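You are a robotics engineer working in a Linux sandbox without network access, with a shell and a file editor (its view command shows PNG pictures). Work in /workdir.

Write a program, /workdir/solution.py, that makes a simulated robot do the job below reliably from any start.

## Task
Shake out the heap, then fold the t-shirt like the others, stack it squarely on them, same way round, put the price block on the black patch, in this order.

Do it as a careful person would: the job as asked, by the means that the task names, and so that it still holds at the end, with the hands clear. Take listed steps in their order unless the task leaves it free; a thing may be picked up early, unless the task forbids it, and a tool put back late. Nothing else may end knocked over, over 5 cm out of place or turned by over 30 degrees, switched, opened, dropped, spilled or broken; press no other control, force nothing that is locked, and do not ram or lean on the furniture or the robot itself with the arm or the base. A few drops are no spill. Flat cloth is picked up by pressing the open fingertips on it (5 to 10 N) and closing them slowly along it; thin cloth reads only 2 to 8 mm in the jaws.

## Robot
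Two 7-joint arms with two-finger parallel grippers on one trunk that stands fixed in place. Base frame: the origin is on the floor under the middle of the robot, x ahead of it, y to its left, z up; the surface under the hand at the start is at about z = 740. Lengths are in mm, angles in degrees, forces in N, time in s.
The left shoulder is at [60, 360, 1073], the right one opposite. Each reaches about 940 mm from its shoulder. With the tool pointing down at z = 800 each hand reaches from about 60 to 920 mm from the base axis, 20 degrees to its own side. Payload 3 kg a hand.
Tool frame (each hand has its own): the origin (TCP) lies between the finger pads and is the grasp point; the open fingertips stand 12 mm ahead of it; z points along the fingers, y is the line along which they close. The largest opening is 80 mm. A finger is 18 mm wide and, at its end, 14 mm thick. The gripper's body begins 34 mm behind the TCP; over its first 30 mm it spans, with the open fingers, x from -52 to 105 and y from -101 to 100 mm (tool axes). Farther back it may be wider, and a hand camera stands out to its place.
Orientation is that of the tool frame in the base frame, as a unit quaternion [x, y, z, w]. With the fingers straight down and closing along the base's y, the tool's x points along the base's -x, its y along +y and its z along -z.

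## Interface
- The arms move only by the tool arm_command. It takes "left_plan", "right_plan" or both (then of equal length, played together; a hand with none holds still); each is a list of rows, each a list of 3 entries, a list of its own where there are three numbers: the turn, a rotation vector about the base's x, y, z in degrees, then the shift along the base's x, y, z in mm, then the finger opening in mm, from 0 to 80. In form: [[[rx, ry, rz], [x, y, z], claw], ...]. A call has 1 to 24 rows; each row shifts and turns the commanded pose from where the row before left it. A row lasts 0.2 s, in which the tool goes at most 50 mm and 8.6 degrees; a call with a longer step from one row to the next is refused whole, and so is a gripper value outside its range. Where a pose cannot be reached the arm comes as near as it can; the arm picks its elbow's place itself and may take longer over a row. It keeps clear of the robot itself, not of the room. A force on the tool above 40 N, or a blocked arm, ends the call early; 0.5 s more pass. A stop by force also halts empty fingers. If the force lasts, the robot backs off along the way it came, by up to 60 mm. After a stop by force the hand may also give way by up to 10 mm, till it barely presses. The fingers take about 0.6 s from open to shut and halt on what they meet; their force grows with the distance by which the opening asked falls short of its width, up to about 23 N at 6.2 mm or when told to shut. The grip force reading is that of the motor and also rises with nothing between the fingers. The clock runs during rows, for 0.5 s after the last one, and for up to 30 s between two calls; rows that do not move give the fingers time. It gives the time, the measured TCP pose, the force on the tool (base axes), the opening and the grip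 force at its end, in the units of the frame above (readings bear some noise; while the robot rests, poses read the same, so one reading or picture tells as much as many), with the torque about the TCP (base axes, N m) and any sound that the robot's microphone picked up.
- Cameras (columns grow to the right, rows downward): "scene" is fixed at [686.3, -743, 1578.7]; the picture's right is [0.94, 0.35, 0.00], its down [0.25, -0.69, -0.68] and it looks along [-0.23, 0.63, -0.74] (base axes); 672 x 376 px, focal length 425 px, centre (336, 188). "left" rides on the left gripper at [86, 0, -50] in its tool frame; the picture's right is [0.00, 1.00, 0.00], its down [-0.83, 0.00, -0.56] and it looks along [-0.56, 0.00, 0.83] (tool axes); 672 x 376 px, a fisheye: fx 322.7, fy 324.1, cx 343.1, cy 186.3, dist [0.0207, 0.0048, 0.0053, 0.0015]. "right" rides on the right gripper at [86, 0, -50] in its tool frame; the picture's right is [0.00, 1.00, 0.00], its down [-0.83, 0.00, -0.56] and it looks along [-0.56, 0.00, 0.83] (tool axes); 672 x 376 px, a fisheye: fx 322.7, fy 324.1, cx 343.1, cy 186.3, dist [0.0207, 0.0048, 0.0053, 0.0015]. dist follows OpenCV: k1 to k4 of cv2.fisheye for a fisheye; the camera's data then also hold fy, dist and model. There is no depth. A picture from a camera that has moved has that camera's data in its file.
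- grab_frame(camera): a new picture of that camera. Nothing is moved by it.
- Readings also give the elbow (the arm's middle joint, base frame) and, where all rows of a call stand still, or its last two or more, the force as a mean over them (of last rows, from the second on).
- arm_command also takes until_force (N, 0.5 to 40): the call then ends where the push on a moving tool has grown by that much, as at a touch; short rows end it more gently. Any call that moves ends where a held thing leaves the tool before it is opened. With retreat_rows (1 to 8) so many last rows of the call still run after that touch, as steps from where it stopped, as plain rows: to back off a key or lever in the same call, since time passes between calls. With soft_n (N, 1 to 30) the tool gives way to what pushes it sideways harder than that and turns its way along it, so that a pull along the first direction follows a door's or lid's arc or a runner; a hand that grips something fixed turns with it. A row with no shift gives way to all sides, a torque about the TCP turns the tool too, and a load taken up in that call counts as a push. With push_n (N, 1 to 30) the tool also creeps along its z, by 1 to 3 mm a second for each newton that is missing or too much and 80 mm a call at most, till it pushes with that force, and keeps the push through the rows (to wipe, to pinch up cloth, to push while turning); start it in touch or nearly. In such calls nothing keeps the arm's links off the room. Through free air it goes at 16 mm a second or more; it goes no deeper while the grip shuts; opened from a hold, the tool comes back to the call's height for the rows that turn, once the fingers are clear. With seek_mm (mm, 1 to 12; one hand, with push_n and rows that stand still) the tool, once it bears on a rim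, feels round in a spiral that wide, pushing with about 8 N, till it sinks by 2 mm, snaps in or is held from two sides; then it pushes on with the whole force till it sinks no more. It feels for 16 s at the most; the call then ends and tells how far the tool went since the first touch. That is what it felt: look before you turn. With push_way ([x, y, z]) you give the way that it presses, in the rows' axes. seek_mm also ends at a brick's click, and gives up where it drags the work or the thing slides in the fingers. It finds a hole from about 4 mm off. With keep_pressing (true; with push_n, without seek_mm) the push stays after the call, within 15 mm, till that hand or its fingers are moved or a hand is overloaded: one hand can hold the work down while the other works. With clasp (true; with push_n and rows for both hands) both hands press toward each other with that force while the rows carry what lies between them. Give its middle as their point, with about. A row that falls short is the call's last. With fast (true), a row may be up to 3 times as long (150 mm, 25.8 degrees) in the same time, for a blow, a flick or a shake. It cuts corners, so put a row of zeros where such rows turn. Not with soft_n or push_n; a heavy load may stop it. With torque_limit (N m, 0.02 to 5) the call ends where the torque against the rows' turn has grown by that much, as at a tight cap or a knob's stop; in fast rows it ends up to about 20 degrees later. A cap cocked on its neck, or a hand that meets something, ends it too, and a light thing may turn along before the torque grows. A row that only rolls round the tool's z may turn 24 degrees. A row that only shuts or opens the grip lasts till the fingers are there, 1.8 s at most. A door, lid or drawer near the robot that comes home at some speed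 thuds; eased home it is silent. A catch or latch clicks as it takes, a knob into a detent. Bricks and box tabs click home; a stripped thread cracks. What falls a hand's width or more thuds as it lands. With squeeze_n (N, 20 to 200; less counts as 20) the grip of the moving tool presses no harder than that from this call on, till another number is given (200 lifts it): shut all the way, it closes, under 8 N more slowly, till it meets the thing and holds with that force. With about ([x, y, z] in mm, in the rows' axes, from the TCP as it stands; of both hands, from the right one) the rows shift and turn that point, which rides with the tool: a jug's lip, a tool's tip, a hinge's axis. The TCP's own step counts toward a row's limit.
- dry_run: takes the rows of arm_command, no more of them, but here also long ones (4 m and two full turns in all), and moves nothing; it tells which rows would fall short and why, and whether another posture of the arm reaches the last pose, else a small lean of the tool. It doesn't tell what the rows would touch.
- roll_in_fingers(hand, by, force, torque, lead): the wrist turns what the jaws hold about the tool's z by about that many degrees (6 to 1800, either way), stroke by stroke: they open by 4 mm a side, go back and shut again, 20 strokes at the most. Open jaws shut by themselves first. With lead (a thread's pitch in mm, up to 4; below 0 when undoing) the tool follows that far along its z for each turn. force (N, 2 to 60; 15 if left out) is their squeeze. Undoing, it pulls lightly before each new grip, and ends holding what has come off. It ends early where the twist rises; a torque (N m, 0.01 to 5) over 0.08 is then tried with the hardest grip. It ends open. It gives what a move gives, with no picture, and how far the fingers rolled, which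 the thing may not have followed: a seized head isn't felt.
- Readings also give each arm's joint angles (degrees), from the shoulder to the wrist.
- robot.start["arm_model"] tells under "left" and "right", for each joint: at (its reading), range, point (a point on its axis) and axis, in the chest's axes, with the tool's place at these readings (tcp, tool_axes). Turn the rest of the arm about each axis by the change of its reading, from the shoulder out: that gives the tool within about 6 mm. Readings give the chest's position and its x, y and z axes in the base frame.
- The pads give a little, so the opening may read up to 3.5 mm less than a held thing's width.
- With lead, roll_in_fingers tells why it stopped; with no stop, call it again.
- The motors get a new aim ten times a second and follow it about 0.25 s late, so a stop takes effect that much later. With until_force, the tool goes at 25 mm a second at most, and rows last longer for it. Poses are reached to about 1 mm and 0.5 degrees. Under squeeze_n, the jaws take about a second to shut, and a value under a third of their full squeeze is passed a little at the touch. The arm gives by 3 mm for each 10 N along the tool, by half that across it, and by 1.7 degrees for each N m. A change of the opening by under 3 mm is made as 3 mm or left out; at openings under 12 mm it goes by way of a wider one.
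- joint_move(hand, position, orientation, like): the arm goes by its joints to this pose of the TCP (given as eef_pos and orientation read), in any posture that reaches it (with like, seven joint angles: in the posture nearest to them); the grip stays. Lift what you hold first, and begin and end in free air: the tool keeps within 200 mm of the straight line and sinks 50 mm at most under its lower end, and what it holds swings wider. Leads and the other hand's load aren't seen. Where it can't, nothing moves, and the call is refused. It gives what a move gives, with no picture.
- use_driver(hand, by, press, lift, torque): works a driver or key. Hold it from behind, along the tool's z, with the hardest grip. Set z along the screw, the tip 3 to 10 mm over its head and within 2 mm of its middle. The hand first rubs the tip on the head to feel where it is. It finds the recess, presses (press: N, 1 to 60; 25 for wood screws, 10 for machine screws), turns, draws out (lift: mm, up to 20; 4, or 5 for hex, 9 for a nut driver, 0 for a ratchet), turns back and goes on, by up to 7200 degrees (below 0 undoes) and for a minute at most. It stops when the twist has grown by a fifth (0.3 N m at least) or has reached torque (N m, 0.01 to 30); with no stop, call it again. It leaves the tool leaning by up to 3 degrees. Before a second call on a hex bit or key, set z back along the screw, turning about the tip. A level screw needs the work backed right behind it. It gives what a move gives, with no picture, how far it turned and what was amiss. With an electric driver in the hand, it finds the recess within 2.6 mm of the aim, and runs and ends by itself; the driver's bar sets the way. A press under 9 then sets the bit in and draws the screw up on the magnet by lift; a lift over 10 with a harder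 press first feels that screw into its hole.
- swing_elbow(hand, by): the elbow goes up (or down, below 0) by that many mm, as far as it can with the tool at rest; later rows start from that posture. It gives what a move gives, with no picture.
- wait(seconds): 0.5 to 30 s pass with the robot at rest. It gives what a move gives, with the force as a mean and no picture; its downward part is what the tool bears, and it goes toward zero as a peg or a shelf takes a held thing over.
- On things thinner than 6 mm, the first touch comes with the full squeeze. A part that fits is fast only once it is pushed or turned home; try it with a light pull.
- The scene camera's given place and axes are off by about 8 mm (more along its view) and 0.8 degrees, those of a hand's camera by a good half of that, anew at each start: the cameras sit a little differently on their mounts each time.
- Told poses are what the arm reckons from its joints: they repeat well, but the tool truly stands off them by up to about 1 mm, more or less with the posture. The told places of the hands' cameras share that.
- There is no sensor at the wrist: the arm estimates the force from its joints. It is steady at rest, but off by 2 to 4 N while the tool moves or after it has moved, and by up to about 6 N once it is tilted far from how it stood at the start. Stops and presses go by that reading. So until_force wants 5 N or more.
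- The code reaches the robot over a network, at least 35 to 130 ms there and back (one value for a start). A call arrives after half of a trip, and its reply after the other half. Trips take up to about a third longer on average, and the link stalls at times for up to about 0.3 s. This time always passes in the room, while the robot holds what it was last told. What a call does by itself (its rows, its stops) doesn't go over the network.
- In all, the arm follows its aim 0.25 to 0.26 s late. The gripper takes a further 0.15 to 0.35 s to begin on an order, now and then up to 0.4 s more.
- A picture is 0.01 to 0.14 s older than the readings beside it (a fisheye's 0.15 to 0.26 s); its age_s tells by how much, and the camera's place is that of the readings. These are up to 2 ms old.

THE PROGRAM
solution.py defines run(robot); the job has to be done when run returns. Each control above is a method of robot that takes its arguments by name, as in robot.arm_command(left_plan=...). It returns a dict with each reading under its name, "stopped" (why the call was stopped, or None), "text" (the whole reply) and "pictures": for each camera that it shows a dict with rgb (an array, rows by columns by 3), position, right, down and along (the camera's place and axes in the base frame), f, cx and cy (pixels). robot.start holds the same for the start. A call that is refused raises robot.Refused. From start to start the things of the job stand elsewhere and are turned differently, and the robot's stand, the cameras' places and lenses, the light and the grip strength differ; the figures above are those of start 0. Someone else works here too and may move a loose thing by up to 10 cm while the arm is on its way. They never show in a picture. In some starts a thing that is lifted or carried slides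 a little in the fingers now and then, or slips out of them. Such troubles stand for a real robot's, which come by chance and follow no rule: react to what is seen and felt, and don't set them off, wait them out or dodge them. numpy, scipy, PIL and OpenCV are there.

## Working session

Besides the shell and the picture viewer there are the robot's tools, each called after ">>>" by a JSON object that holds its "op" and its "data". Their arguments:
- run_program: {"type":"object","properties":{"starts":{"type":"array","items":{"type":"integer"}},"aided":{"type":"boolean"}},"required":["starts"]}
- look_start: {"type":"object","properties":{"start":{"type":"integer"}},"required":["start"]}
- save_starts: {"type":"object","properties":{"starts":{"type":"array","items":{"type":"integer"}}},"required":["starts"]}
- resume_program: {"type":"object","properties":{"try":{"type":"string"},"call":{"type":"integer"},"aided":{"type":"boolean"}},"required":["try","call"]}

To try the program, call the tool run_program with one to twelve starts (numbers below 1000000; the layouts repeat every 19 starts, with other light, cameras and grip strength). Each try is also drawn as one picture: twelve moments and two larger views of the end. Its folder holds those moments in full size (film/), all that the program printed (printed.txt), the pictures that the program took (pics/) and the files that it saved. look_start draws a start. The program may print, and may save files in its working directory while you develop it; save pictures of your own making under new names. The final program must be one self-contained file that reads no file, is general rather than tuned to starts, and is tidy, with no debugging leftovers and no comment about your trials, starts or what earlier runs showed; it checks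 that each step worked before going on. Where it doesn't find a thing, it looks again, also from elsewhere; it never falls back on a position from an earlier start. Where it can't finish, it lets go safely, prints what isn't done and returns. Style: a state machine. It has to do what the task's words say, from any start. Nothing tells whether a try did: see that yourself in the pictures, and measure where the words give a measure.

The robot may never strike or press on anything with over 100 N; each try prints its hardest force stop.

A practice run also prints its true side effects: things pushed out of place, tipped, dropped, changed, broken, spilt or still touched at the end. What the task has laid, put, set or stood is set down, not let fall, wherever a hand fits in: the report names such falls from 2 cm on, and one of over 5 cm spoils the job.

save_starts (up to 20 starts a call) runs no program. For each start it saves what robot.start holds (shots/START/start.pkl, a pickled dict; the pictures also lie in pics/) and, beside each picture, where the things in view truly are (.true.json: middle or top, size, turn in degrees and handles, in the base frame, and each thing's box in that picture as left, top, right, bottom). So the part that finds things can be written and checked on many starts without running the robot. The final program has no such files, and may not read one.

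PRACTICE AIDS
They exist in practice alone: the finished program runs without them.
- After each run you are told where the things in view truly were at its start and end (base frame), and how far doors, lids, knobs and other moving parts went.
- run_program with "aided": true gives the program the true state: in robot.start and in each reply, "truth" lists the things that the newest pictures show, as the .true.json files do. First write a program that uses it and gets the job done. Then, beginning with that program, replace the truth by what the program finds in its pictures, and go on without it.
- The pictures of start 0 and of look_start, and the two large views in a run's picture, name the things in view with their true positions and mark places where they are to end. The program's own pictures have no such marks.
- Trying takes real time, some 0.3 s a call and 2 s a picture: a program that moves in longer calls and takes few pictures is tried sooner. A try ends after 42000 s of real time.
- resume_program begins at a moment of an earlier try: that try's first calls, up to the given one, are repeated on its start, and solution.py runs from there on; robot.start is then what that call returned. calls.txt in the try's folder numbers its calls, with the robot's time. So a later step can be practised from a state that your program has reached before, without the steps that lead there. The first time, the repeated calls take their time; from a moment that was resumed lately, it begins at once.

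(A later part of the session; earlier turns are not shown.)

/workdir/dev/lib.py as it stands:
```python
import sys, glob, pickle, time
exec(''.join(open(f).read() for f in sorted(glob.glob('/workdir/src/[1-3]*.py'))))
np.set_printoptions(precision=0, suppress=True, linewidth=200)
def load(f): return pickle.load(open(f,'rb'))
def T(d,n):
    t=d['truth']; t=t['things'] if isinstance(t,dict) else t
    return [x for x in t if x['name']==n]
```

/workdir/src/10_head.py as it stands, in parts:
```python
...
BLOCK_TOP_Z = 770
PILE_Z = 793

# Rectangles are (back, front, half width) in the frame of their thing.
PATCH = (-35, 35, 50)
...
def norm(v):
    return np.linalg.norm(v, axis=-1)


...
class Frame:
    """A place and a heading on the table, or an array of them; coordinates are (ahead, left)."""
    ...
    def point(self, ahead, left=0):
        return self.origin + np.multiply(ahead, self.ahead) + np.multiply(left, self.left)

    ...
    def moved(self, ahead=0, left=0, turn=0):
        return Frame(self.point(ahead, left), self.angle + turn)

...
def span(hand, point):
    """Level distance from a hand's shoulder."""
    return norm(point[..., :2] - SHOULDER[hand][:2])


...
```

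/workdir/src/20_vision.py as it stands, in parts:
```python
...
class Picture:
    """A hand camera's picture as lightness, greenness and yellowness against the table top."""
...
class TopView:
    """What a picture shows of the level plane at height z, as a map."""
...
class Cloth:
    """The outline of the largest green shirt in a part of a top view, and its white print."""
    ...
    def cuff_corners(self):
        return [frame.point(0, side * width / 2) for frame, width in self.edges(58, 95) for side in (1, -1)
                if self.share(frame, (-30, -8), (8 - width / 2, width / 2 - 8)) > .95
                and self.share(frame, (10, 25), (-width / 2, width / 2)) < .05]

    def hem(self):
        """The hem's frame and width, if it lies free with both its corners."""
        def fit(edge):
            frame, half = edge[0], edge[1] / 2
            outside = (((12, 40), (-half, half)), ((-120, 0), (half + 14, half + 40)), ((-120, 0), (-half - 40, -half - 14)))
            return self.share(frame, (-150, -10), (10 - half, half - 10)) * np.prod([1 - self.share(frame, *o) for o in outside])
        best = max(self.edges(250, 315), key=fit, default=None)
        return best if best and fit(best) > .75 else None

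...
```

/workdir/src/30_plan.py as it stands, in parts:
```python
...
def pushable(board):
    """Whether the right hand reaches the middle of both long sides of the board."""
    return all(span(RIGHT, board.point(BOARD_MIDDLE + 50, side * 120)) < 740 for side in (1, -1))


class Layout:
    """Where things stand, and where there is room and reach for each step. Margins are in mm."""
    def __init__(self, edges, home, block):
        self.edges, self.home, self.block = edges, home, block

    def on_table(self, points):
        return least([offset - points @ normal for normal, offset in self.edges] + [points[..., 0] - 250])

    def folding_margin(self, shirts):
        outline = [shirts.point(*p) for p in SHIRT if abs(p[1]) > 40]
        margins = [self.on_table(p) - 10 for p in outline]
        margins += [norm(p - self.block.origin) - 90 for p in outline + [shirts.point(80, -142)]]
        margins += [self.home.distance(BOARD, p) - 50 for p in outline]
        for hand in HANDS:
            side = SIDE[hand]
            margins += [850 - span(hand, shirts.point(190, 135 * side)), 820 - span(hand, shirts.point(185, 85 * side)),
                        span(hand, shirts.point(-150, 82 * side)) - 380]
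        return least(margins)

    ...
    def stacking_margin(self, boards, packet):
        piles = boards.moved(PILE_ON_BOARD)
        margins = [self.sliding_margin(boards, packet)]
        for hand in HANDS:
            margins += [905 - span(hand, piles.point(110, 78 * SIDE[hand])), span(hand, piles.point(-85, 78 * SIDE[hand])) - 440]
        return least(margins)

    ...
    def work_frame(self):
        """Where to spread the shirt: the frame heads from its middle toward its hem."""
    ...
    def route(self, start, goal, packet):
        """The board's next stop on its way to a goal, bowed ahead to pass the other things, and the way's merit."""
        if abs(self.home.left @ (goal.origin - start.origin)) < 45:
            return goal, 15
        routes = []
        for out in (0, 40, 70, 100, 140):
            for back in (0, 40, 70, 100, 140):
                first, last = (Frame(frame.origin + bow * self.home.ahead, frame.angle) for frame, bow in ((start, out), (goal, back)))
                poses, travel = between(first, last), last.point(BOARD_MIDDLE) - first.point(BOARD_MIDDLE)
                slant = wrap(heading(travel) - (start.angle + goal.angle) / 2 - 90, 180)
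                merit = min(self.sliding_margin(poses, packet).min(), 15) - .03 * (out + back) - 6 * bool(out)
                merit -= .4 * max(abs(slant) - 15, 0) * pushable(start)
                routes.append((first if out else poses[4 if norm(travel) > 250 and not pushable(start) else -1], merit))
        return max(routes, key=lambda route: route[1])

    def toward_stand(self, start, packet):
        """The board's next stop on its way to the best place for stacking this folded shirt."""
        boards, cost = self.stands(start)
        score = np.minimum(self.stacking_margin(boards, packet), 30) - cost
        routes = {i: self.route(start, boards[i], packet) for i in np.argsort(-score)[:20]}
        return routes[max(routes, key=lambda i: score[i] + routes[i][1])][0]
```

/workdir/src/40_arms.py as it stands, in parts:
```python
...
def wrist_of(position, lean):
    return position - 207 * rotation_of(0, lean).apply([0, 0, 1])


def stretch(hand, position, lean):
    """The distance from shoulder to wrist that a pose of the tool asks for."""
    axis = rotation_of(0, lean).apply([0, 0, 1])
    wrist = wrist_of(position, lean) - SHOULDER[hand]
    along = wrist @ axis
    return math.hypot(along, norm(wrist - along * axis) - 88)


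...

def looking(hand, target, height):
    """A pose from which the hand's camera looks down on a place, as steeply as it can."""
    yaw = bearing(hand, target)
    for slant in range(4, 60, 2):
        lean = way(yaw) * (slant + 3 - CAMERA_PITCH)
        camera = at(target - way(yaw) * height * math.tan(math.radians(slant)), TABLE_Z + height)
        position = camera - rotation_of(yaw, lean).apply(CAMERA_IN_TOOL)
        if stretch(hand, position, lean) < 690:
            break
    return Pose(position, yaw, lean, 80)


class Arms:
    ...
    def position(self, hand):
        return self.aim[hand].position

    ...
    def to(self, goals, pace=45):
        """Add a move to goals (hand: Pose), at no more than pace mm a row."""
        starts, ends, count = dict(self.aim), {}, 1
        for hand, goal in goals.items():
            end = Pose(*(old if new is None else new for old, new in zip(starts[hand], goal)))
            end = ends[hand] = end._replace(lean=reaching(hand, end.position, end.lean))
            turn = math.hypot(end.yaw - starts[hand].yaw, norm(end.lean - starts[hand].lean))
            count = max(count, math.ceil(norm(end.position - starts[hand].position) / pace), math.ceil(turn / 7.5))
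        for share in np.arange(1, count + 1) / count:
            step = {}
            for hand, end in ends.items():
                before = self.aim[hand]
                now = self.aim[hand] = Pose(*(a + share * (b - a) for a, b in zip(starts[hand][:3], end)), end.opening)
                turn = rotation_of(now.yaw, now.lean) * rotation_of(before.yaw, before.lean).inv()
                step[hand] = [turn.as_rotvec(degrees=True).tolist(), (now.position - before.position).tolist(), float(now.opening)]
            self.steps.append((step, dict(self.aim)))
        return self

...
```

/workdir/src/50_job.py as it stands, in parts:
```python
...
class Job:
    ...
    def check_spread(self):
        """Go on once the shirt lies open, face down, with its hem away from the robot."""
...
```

```bash
cd /workdir
python3 - <<'E'
import re
p='src/10_head.py'; s=open(p).read()
s=s.replace("""PILE_Z = 793
""","""PILE_Z = 793
SHELF_Z, SHELF_DEPTH = 1300, 360    # a wrist stays below this, or this far from the wall
""")
open(p,'w').write(s)
p='src/20_vision.py'; s=open(p).read()
s=s.replace('''    def hem(self):
''','''    def cuffs(self):
        """A corner of a free cuff and the corner farthest from it, if they lie a sleeve span apart."""
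        corners = np.array([point for point, _ in self.corners()])
        pairs = [(cuff, corners[np.argmax(norm(corners - cuff))]) for cuff in self.cuff_corners()]
        return max((pair for pair in pairs if 340 < math.dist(*pair) < 460), key=lambda pair: math.dist(*pair), default=None)

    def hem(self):
''')
open(p,'w').write(s)
E
cat > /tmp/t.py <<'E'
exec(open('/workdir/dev/lib.py').read())
import os
for f in sorted(glob.glob('/workdir/runs/027_start*/v_*check_spread.pkl')+glob.glob('/workdir/runs/027_start*/v_*choose*.pkl')+glob.glob('/workdir/runs/00[78]_start*/v_*.pkl')):
    d=load(f); t=T(d,'green t-shirt')
    if not t or 'dist' not in d['pic'] or t[0]['top_z']>800: continue
    t=t[0]; P=Picture(d['pic']); v=TopView(P,t['centre'],744)
    piles=T(d,'folded green t-shirt'); within=norm(v.xy-piles[0]['centre'][:2])>170 if piles else True
    try: c=Cloth(v,within)
    except Trouble: continue
    if not c.whole: continue
    oc=np.array(t['own_corners']+[t['neck']])[:,:2]; names=['h1','h2','c1','c2','neck']
    def nm(p): i=np.argmin(norm(oc-p)); return names[i]+':%d'%norm(oc-p)[i]
    h=c.hem(); q=c.cuffs()
    print(f[14:-4],t['lies_open'],'hem',h and round(h[1]),'cuffs',q and (nm(q[0]),nm(q[1]),round(math.dist(*q))),'print',c.print.sum()*4)
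E
python3 /tmp/t.py
```

```text
008_start0/v_07laid_left 0.79 hem 287 cuffs ('c2:26', 'h2:4', 453) print 164
008_start0/v_08flat_left 0.95 hem 274 cuffs ('c1:4', 'h1:4', 458) print 0
008_start16/v_07laid_right 0.71 hem 275 cuffs None print 0
008_start2/v_07laid_right 0.76 hem 277 cuffs ('c1:78', 'c2:33', 408) print 812
008_start5/v_07laid_left 0.69 hem None cuffs ('c1:14', 'c2:15', 452) print 3864
008_start5/v_09laid_left 0.66 hem 301 cuffs ('c2:15', 'c1:6', 432) print 0
008_start5/v_11laid_left 0.82 hem 270 cuffs ('c2:17', 'h2:6', 447) print 0
027_start0/v_08_check_spread 0.73 hem 281 cuffs ('c1:28', 'h1:1', 451) print 940
027_start0/v_09_check_spread 0.87 hem 288 cuffs ('c2:14', 'h2:34', 455) print 0
027_start2/v_08_check_spread 0.73 hem 286 cuffs ('c2:71', 'c1:44', 405) print 0
027_start2/v_09_check_spread 0.91 hem 290 cuffs ('c2:10', 'h2:40', 457) print 0
027_start8/v_09_check_spread 0.58 hem None cuffs ('c1:13', 'c2:20', 423) print 0
027_start8/v_11_choose_corner 0.58 hem None cuffs ('c1:8', 'c2:18', 424) print 0
027_start8/v_14_check_spread 0.67 hem 275 cuffs None print 0
027_start8/v_16_check_spread 0.88 hem 288 cuffs ('c2:24', 'c1:14', 439) print 3540
027_start8/v_19_check_spread 0.65 hem None cuffs ('c1:12', 'c2:26', 437) print 0
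027_start8/v_22_choose_corner 0.65 hem None cuffs ('c1:9', 'c2:25', 431) print 0
027_start8/v_25_check_spread 0.59 hem None cuffs ('c2:20', 'c1:24', 429) print 0
027_start8/v_26_choose_corner 0.59 hem None cuffs ('c2:21', 'c1:26', 433) print 0
```

```bash
cd /workdir && python3 dev/zoom.py /tmp/z.png 4 260 746 runs/008_start0/v_08flat_left.pkl runs/027_start0/v_09_check_spread.pkl runs/008_start5/v_07laid_left.pkl runs/008_start5/v_11laid_left.pkl; grep -n "def \|lay(" runs/008_start0/solution.py | tail -22; sed -n '/^def lay/,/^def [a-k]/p' runs/008_start0/solution.py | head -50
```

```text
240:    def sides(a):
260:def room(P, edges, spots):
265:def work_frame(edges, spots):
280:def cloth(pic, mp, z=744, near=None):
295:def corners(mp, m, radius=30, most=.36):
305:def survey(b):
314:def park(b, h):
317:def nearer(p): return min(SH, key=lambda h: np.linalg.norm(p[:2] - SH[h][:2]))
318:def seq(*w): return {h: [x[h] for x in w] for h in w[0]}
319:def view(b, c, name, height=500, z=744, h=None):
325:def cover(mp, m, P):
327:def patch(o, e1, e2, r1, r2):
329:def find_hem(mp, m):
340:def cuff_score(mp, m, k, cs):
347:def two_hand_lay(b, length, way=-1, end=None, shake=True):
352:    def both(x, z, st=None): return {h: (*pose(h, at(C + u * x + v * SIDE[h] * L, z), yaw[h]), None, st) for h in SH}
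359:def spread(b, q, d):
369:    two_hand_lay(b, 300, end=-130)
370:def unfold(b):
392:    two_hand_lay(b, 370, way)
395:def run(robot):
399:def main(b): unfold(b)
```

View /tmp/z.png

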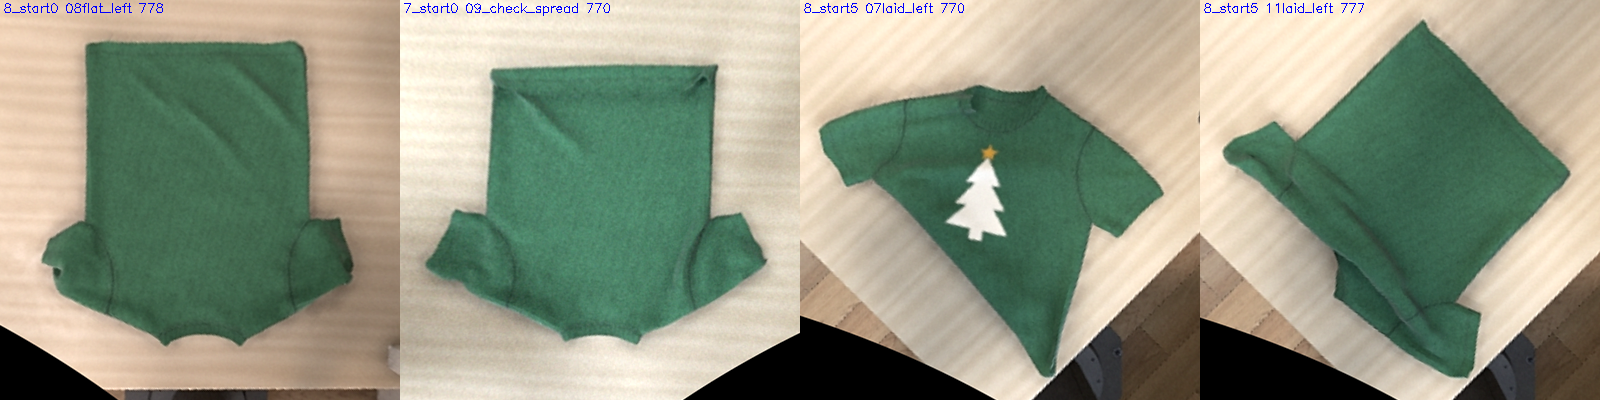

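```bash
cd /workdir && sed -n '347,394p' runs/008_start0/solution.py; grep -n "def pinch" -A14 runs/008_start0/solution.py | head -40; tail -12 runs/008_start0/log.txt | cut -c1-260
```

```text
def two_hand_lay(b, length, way=-1, end=None, shake=True):
    C, a = b.C, b.a; u, v = dirv(a), dirv(a + 90)
    L = np.linalg.norm((b.pos('left') - b.pos('right'))) / 2; log('half span', L)
    turn = wrap(a + 90 - ang(b.pos('left') - b.pos('right')))
    yaw = {h: float(np.clip(b.yaw(h) + turn, *sorted((a + 45 * SIDE[h], a - 90 * SIDE[h])))) for h in SH}
    def both(x, z, st=None): return {h: (*pose(h, at(C + u * x + v * SIDE[h] * L, z), yaw[h]), None, st) for h in SH}
    top = TABLE + length + 12; s0 = -way * (length / 2 + 25); s1 = way * length / 2 if end is None else end
    b.path(seq({h: (at(b.pos(h), 900),) for h in SH}, both(0, top + 50)), 'up')
    hi, lo = both(0, top + 120), both(0, top + 40)
    if shake: b.path(seq(hi, hi, lo, lo, hi, hi, lo), 'shake', step=140, fast=True)
    b.path(seq(both(s0 - way * 10, top + 10), both(s0 + way * 40, top - 80), both(s1 - way * 70, 800), both(s1, 768)), 'lay')
    b.path(seq({h: (both(s1 + way * 10, 775)[h][0], None, 40) for h in SH}, {h: (None,) for h in SH}, {h: (both(s1 + way * 15, 800)[h][0],) for h in SH}), 'release')
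def spread(b, q, d):
    C, a = b.C, b.a; u, v = dirv(a), dirv(a + 90)
    h = nearer(C); o = OTHER[h]; sd = SIDE[h]; p = q + d * 8
    b.pinch({h: pose(h, at(p, 752), jaw_yaw(h, p, d))})
    T = C - v * sd * 130 + u * 20; yaw = a - 50 * sd
    b.path({h: [(at(p * .8 + T * .2, 980),), pose(h, at(T + v * sd * 30, 1230), yaw), pose(h, at(T - v * sd * 20, 1190), yaw), pose(h, at(T + v * sd * 60, 1080), yaw), pose(h, at(T + v * sd * 340, 830), yaw), pose(h, at(T + v * sd * 400, 790), yaw)]}, 'strip')
    b.go(o, *b.look_pose(o, T + v * sd * 30, 350, lean=15), 80)
    mp, m, _ = b.top(o, C, 'strip', avoid=b.pile)
    q, d = tip(mp, m, -v * sd); b.mark(q); p = q + d * 8
    b.pinch({o: pose(o, at(p, 752), jaw_yaw(o, p, d, a + 45 * sd))})
    two_hand_lay(b, 300, end=-130)
def unfold(b):
    heap = survey(b); C, a = b.C, b.a; u, v = dirv(a), dirv(a + 90)
    h = nearer(C)
    b.path({h: [b.look_pose(h, heap, 380, lean=14)], OTHER[h]: [park(b, OTHER[h])]})
    mp, m, _ = b.top(h, heap, 'heap', avoid=b.pile)
    for p in b.pics:
        seen = mp.warp(p, 744, clear_view(p)) > .99
        if seen[m].mean() > .9: m &= ndi.binary_dilation(cloth(p, mp, near=np.linalg.norm(mp.XY - heap, axis=2) < 220)[0], iterations=4) | ~seen
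    c = mp.XY[m].mean(0); cs = corners(mp, m)
    for k in cs: b.mark(k[0], r=4 + 4 * cuff_score(mp, m, k, cs))
    q, d, _ = max([k for k in cs if np.linalg.norm(k[0] - SH[h][:2]) < 790], key=lambda k: np.linalg.norm(k[0] - c) - 200 * k[2] + 50 * cuff_score(mp, m, k, cs)); b.mark(q)
    for _ in range(3):
        spread(b, q, d)
        mp, m, w = view(b, C, 'laid')
        s, hem = find_hem(mp, m); log('hem', s, hem)
        if s > .8: break
        q, d = tip(mp, m, u)
    p, q, n = hem; e = unit(q - p); b.mark(p); b.mark(q)
    up = cover(mp, w, patch((p + q) / 2, e, n, (-70, 70), (80, 230))).mean(); log('print', up)
    g = {p @ v > q @ v and 'left' or 'right': (p, unit(n + e)), p @ v > q @ v and 'right' or 'left': (q, unit(n - e))}
    b.pinch({h: pose(h, at(k + d * 10, 752), jaw_yaw(h, k, d, a - 30 * SIDE[h])) for h, (k, d) in g.items()})
    way = np.sign(-n @ u) * (-1 if up > .04 else 1)
    two_hand_lay(b, 370, way)
    return view(b, C, 'flat')

153:    def pinch(s, grips, w=36, z=752., tag='pinch'):
154-        """grips: hand -> (point, rot)"""
155-        s.path({h: [(at(p, 830), r, w), (at(p, 770),), (at(p, z), None, None, 5)] for h, (p, r) in grips.items()}, tag + ' down')
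156-        s.hold({h: [0] for h in grips}, tag=tag + ' shut')
157-def things(r):
158-    t = r.get('truth') or []
159-    return t['things'] if isinstance(t, dict) else t
160-def thing(r, name):
161-    for t in things(r):
162-        if t['name'] == name: return t
163-def shirt(r): return thing(r, 'green t-shirt')
164-def tip(mp, m, d):
165-    """farthest point along d and the inward direction there"""
166-    P = mp.XY[m]; q = P[np.argmax(P @ d)]
167-    return q, unit(P[np.linalg.norm(P - q, axis=1) < 40].mean(0) - q)
#22 snap 07laid {'top_z': 777.0, 'own_corners': [[660.0, 206.0, 744.0], [680.0, -81.0, 746.0], [383.0, -162.0, 758.0], [412.0, 251.0, 752.0]], 'lies_open': 0.79, 'neck': [379.0, 49.0, 742.0]}
hem 1.0 (array([682., -80.]), array([662., 204.]), array([-0.99752952, -0.07024856]))
print 0.0
#23 [362s sim 43.1] pinch down | l [656.3, 196.8, 754.5] F[0.8, 1.5, 5.8] w36.1 g0.4 E[328, 314, 1254] | r [674.4, -73.3, 754.7] F[-1.3, -1.5, -0.1] w36.3 g0.2 E[332, -252, 1218]
#24 [381s sim 44.7] pinch shut | l [656.9, 195.8, 754.7] F[0.8, -1.6, 6.0] w2.1 g23.2 E[328, 314, 1254] | r [674.1, -71.5, 754.7] F[-3.0, 1.7, 0.2] w2.7 g23.3 E[332, -250, 1217]
half span 133.9264070301298
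#25 [411s sim 48.3] up | l [541.7, 174.5, 1171.6] F[1.0, -0.5, 0.8] w1.9 g23.1 E[89, 337, 1397] | r [538.9, -93.9, 1172.1] F[-2.2, 1.3, -1.3] w2.7 g23.1 E[118, -325, 1392]
#26 [432s sim 51.0] shake | l [540.6, 174.4, 1162.1] F[-0.2, -0.4, 0.3] w1.9 g23.4 E[89, 337, 1397] | r [539.1, -94.2, 1162.1] F[-0.9, 0.3, -2.4] w2.7 g22.9 E[119, -325, 1392]
#27 [474s sim 55.6] lay | l [725.5, 174.3, 767.7] F[2.0, 0.7, 0.7] w2.1 g23.2 E[350, 310, 1214] | r [724.2, -94.2, 768.0] F[0.0, 1.1, -2.9] w2.7 g22.7 E[348, -265, 1195]
#28 [486s sim 56.8] release | l [741.4, 174.7, 799.2] F[1.3, 1.0, -0.8] w39.9 g0.1 E[347, 312, 1221] | r [739.3, -94.5, 799.7] F[-0.4, 0.2, -3.3] w39.7 g0.0 E[346, -267, 1200]
#29 [488s sim 60.9] view | l [543.9, 38.5, 1158.3] F[1.8, 1.6, 0.5] w80.0 g0.0 E[238, 267, 1331] | r [447.1, -404.7, 1019.9] F[-0.3, 0.1, -1.8] w39.7 g0.1 E[7, -367, 1395]
#30 snap 08flat {'top_z': 778.0, 'own_corners': [[744.0, 185.0, 744.0], [744.0, -90.0, 749.0], [443.0, -151.0, 747.0], [475.0, 227.0, 741.0]], 'lies_open': 0.95, 'neck': [373.0, 34.0, 742.0]}
```

```bash
cd /workdir
python3 - <<'E'
p='src/30_plan.py'; s=open(p).read()
s=s.replace('''        self.edges, self.home, self.block = edges, home, block

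''','''        self.edges, self.home, self.block = edges, home, block
        self.wall = next((edge for edge in edges if edge[0] @ home.ahead > .9), (home.ahead, home.point(690) @ home.ahead))

    def from_wall(self, point):
        return self.wall[1] - point[:2] @ self.wall[0]

    def headroom(self, wrist):
        return max(SHELF_Z - wrist[2], self.from_wall(wrist) - SHELF_DEPTH)

    def in_the_open(self, frame, half_width):
        """The frame, drawn back so far that hands on either side of it can rise past the shelf."""
        room = min(self.from_wall(frame.point(0, side * half_width)) for side in (1, -1)) - SHELF_DEPTH - 15
        return Frame(frame.origin + min(room, 0) * self.wall[0], frame.angle)

''')
s=s.replace("margins += [850 - span(hand, shirts.point(190, 135 * side)), 820 - span(hand, shirts.point(185, 85 * side)),",
            "margins += [830 - span(hand, shirts.point(190, 135 * side)), 805 - span(hand, shirts.point(185, 75 * side)),")
s=s.replace("merit -= .4 * max(abs(slant) - 15, 0) * pushable(start)","merit -= .6 * max(abs(slant) - 8, 0) * pushable(start)")
open(p,'w').write(s)

p='src/40_arms.py'; s=open(p).read()
s=s.replace('''def looking(hand, target, height):
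''','''def looking(hand, target, height, layout):
''')
s=s.replace('''        if stretch(hand, position, lean) < 690:
            break
''','''        if stretch(hand, position, lean) < 690 and (layout is None or layout.headroom(wrist_of(position, lean)) > 0):
            break
''')
s=s.replace('''        """Add a move to goals (hand: Pose), at no more than pace mm a row."""''','''        """Add a move to goals (hand: Pose), at no more than pace mm a row, and slowly down to the table."""''')
s=s.replace('''            count = max(count, math.ceil(norm(end.position - starts[hand].position) / pace), math.ceil(turn / 7.5))
''','''            travel = end.position - starts[hand].position
            sinking = -travel[2] / 12 if end.position[2] < PILE_Z + 12 else 0
            count = max(count, math.ceil(max(norm(travel) / pace, turn / 7.5, sinking)))
''')
open(p,'w').write(s)
E
cat > /tmp/t.py <<'E'
exec(open('/workdir/dev/lib.py').read())
exec(open('/workdir/src/40_arms.py').read())
L=load('/workdir/dev/layouts.pkl')
for k,(edges,ho,ha,bo,ba,heap) in L.items():
    lay=Layout(edges,Frame(ho,ha),Frame(bo,ba)); w=lay.work_frame()
    packet=w.moved(-95); b=lay.home; stops=[]
    for i in range(5):
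        if lay.stacking_margin(b,packet)>-3*(i+1): break
        b=lay.toward_stand(b,packet); stops.append((*b.origin.astype(int).tolist(),round(float(b.angle))))
    m=lay.stacking_margin(b,packet); back=[]
    for i in range(5):
        if norm(b.origin-lay.home.origin)<15: break
        b=lay.route(b,lay.home,None)[0]; back.append(tuple(b.origin.astype(int).tolist()))
    print(int(k)-19,'work',w.origin,w.angle,'m%d'%lay.folding_margin(w),'wall%d'%lay.from_wall(w.origin),'open',lay.in_the_open(w,215).origin-w.origin,'home',ho,int(ha),'blk',bo,stops,'m%d'%m,back[:-1])
E
python3 /tmp/t.py | sed 's/\. / /g; s/\.\]/]/g; s/, /,/g'
```

```text
0 work [550  30] 0.0 m34 wall537 open [0 0] home [ 413 -412] 0 blk [ 343 -235] [(453,-412,0),(450,-280,0)] m30 [(453,-412)]
1 work [580 210] -30.0 m31 wall482 open [-70 -72] home [ 780 -320] 44 blk [ 630 -193] [(808,-292,44),(726,-123,28),(651,49,14),(550,-30,18)] m27 [(621,39),(723,-117),(808,-292)]
2 work [570 -40] 0.0 m37 wall480 open [0 0] home [ 337 -526] -8 blk [ 315 -329] [(406,-535,-8),(450,-310,4)] m31 [(406,-535)]
3 work [590 210] -30.0 m30 wall474 open [-76 -76] home [ 835 -304] 55 blk [ 616 -195] [(714,-148,38),(795,-34,38),(570,-20,25)] m19 [(610,37),(719,-135)]
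4 work [570 190] -25.0 m29 wall516 open [-43 -43] home [ 805 -335] 51 blk [ 648 -203] [(849,-280,51),(759,-103,35),(678,68,21),(560,-50,27)] m23 [(622,27),(734,-128),(849,-280)]
5 work [570 180] -25.0 m30 wall521 open [-39 -39] home [ 831 -316] 49 blk [ 653 -217] [(857,-285,49),(760,-117,33),(671,55,19),(580,-50,25)] m25 [(625,2),(739,-143),(857,-285)]
6 work [560   0] 0.0 m55 wall482 open [0 0] home [ 342 -414] -6 blk [ 303 -232] [(441,-424,-6),(450,-280,0)] m30 [(441,-424)]
7 work [570  30] 0.0 m40 wall573 open [0 0] home [ 405 -427] -6 blk [ 366 -252] [(444,-431,-6),(480,-250,0)] m29 [(444,-431)]
8 work [570 190] -25.0 m29 wall506 open [-50 -50] home [ 800 -281] 36 blk [ 631 -215] [(737,-132,22),(646,1,9),(590,-40,12)] m28 [(670,18),(733,-132)]
9 work [590 210] -30.0 m30 wall470 open [-79 -79] home [ 825 -307] 47 blk [ 621 -187] [(750,-109,30),(685,92,15),(570,-20,22)] m20 [(617,31),(719,-139)]
10 work [560 250] -30.0 m32 wall520 open [-44 -44] home [ 810 -255] 49 blk [ 633 -149] [(726,-67,32),(651,125,18),(540,10,25)] m28 [(585,62),(718,-71),(836,-224)]
11 work [520   0] 0.0 m36 wall521 open [0 0] home [ 383 -473] 6 blk [ 296 -247] [(452,-465,6),(430,-380,12)] m31 [(452,-465)]
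12 work [570  40] 0.0 m37 wall517 open [0 0] home [ 404 -445] -4 blk [ 370 -248] [(443,-447,-4),(480,-220,-4)] m31 [(443,-447)]
13 work [560   0] 0.0 m42 wall538 open [0 0] home [ 392 -460] -1 blk [ 359 -289] [(461,-461,-1),(480,-280,5)] m32 [(461,-461)]
14 work [540 -10] 0.0 m45 wall489 open [0 0] home [ 359 -447] -4 blk [ 294 -251] [(428,-451,-4),(440,-330,8)] m31 [(428,-451)]
15 work [580 200] -25.0 m29 wall492 open [-60 -60] home [ 827 -314] 55 blk [ 647 -201] [(867,-256,55),(731,-130,39),(788,-48,39),(580,-30,26)] m18 [(620,27),(740,-117),(867,-256)]
16 work [ 580 -160] 20.0 m29 wall457 open [0 0] home [ 345 -668] 0 blk [ 294 -484] [(415,-668,0),(400,-470,18)] m17 [(415,-668)]
17 work [580 190] -25.0 m34 wall498 open [-55 -57] home [ 793 -296] 43 blk [ 640 -222] [(822,-268,43),(743,-113,28),(609,-22,16)] m3 [(734,-126),(822,-268)]
18 work [530 320] -30.0 m13 wall516 open [-47 -46] home [ 764 -170] 41 blk [629 -55] [(816,-124,41),(716,31,25),(635,191,12),(510,90,19)] m21 [(615,181),(714,27),(816,-124)]
```

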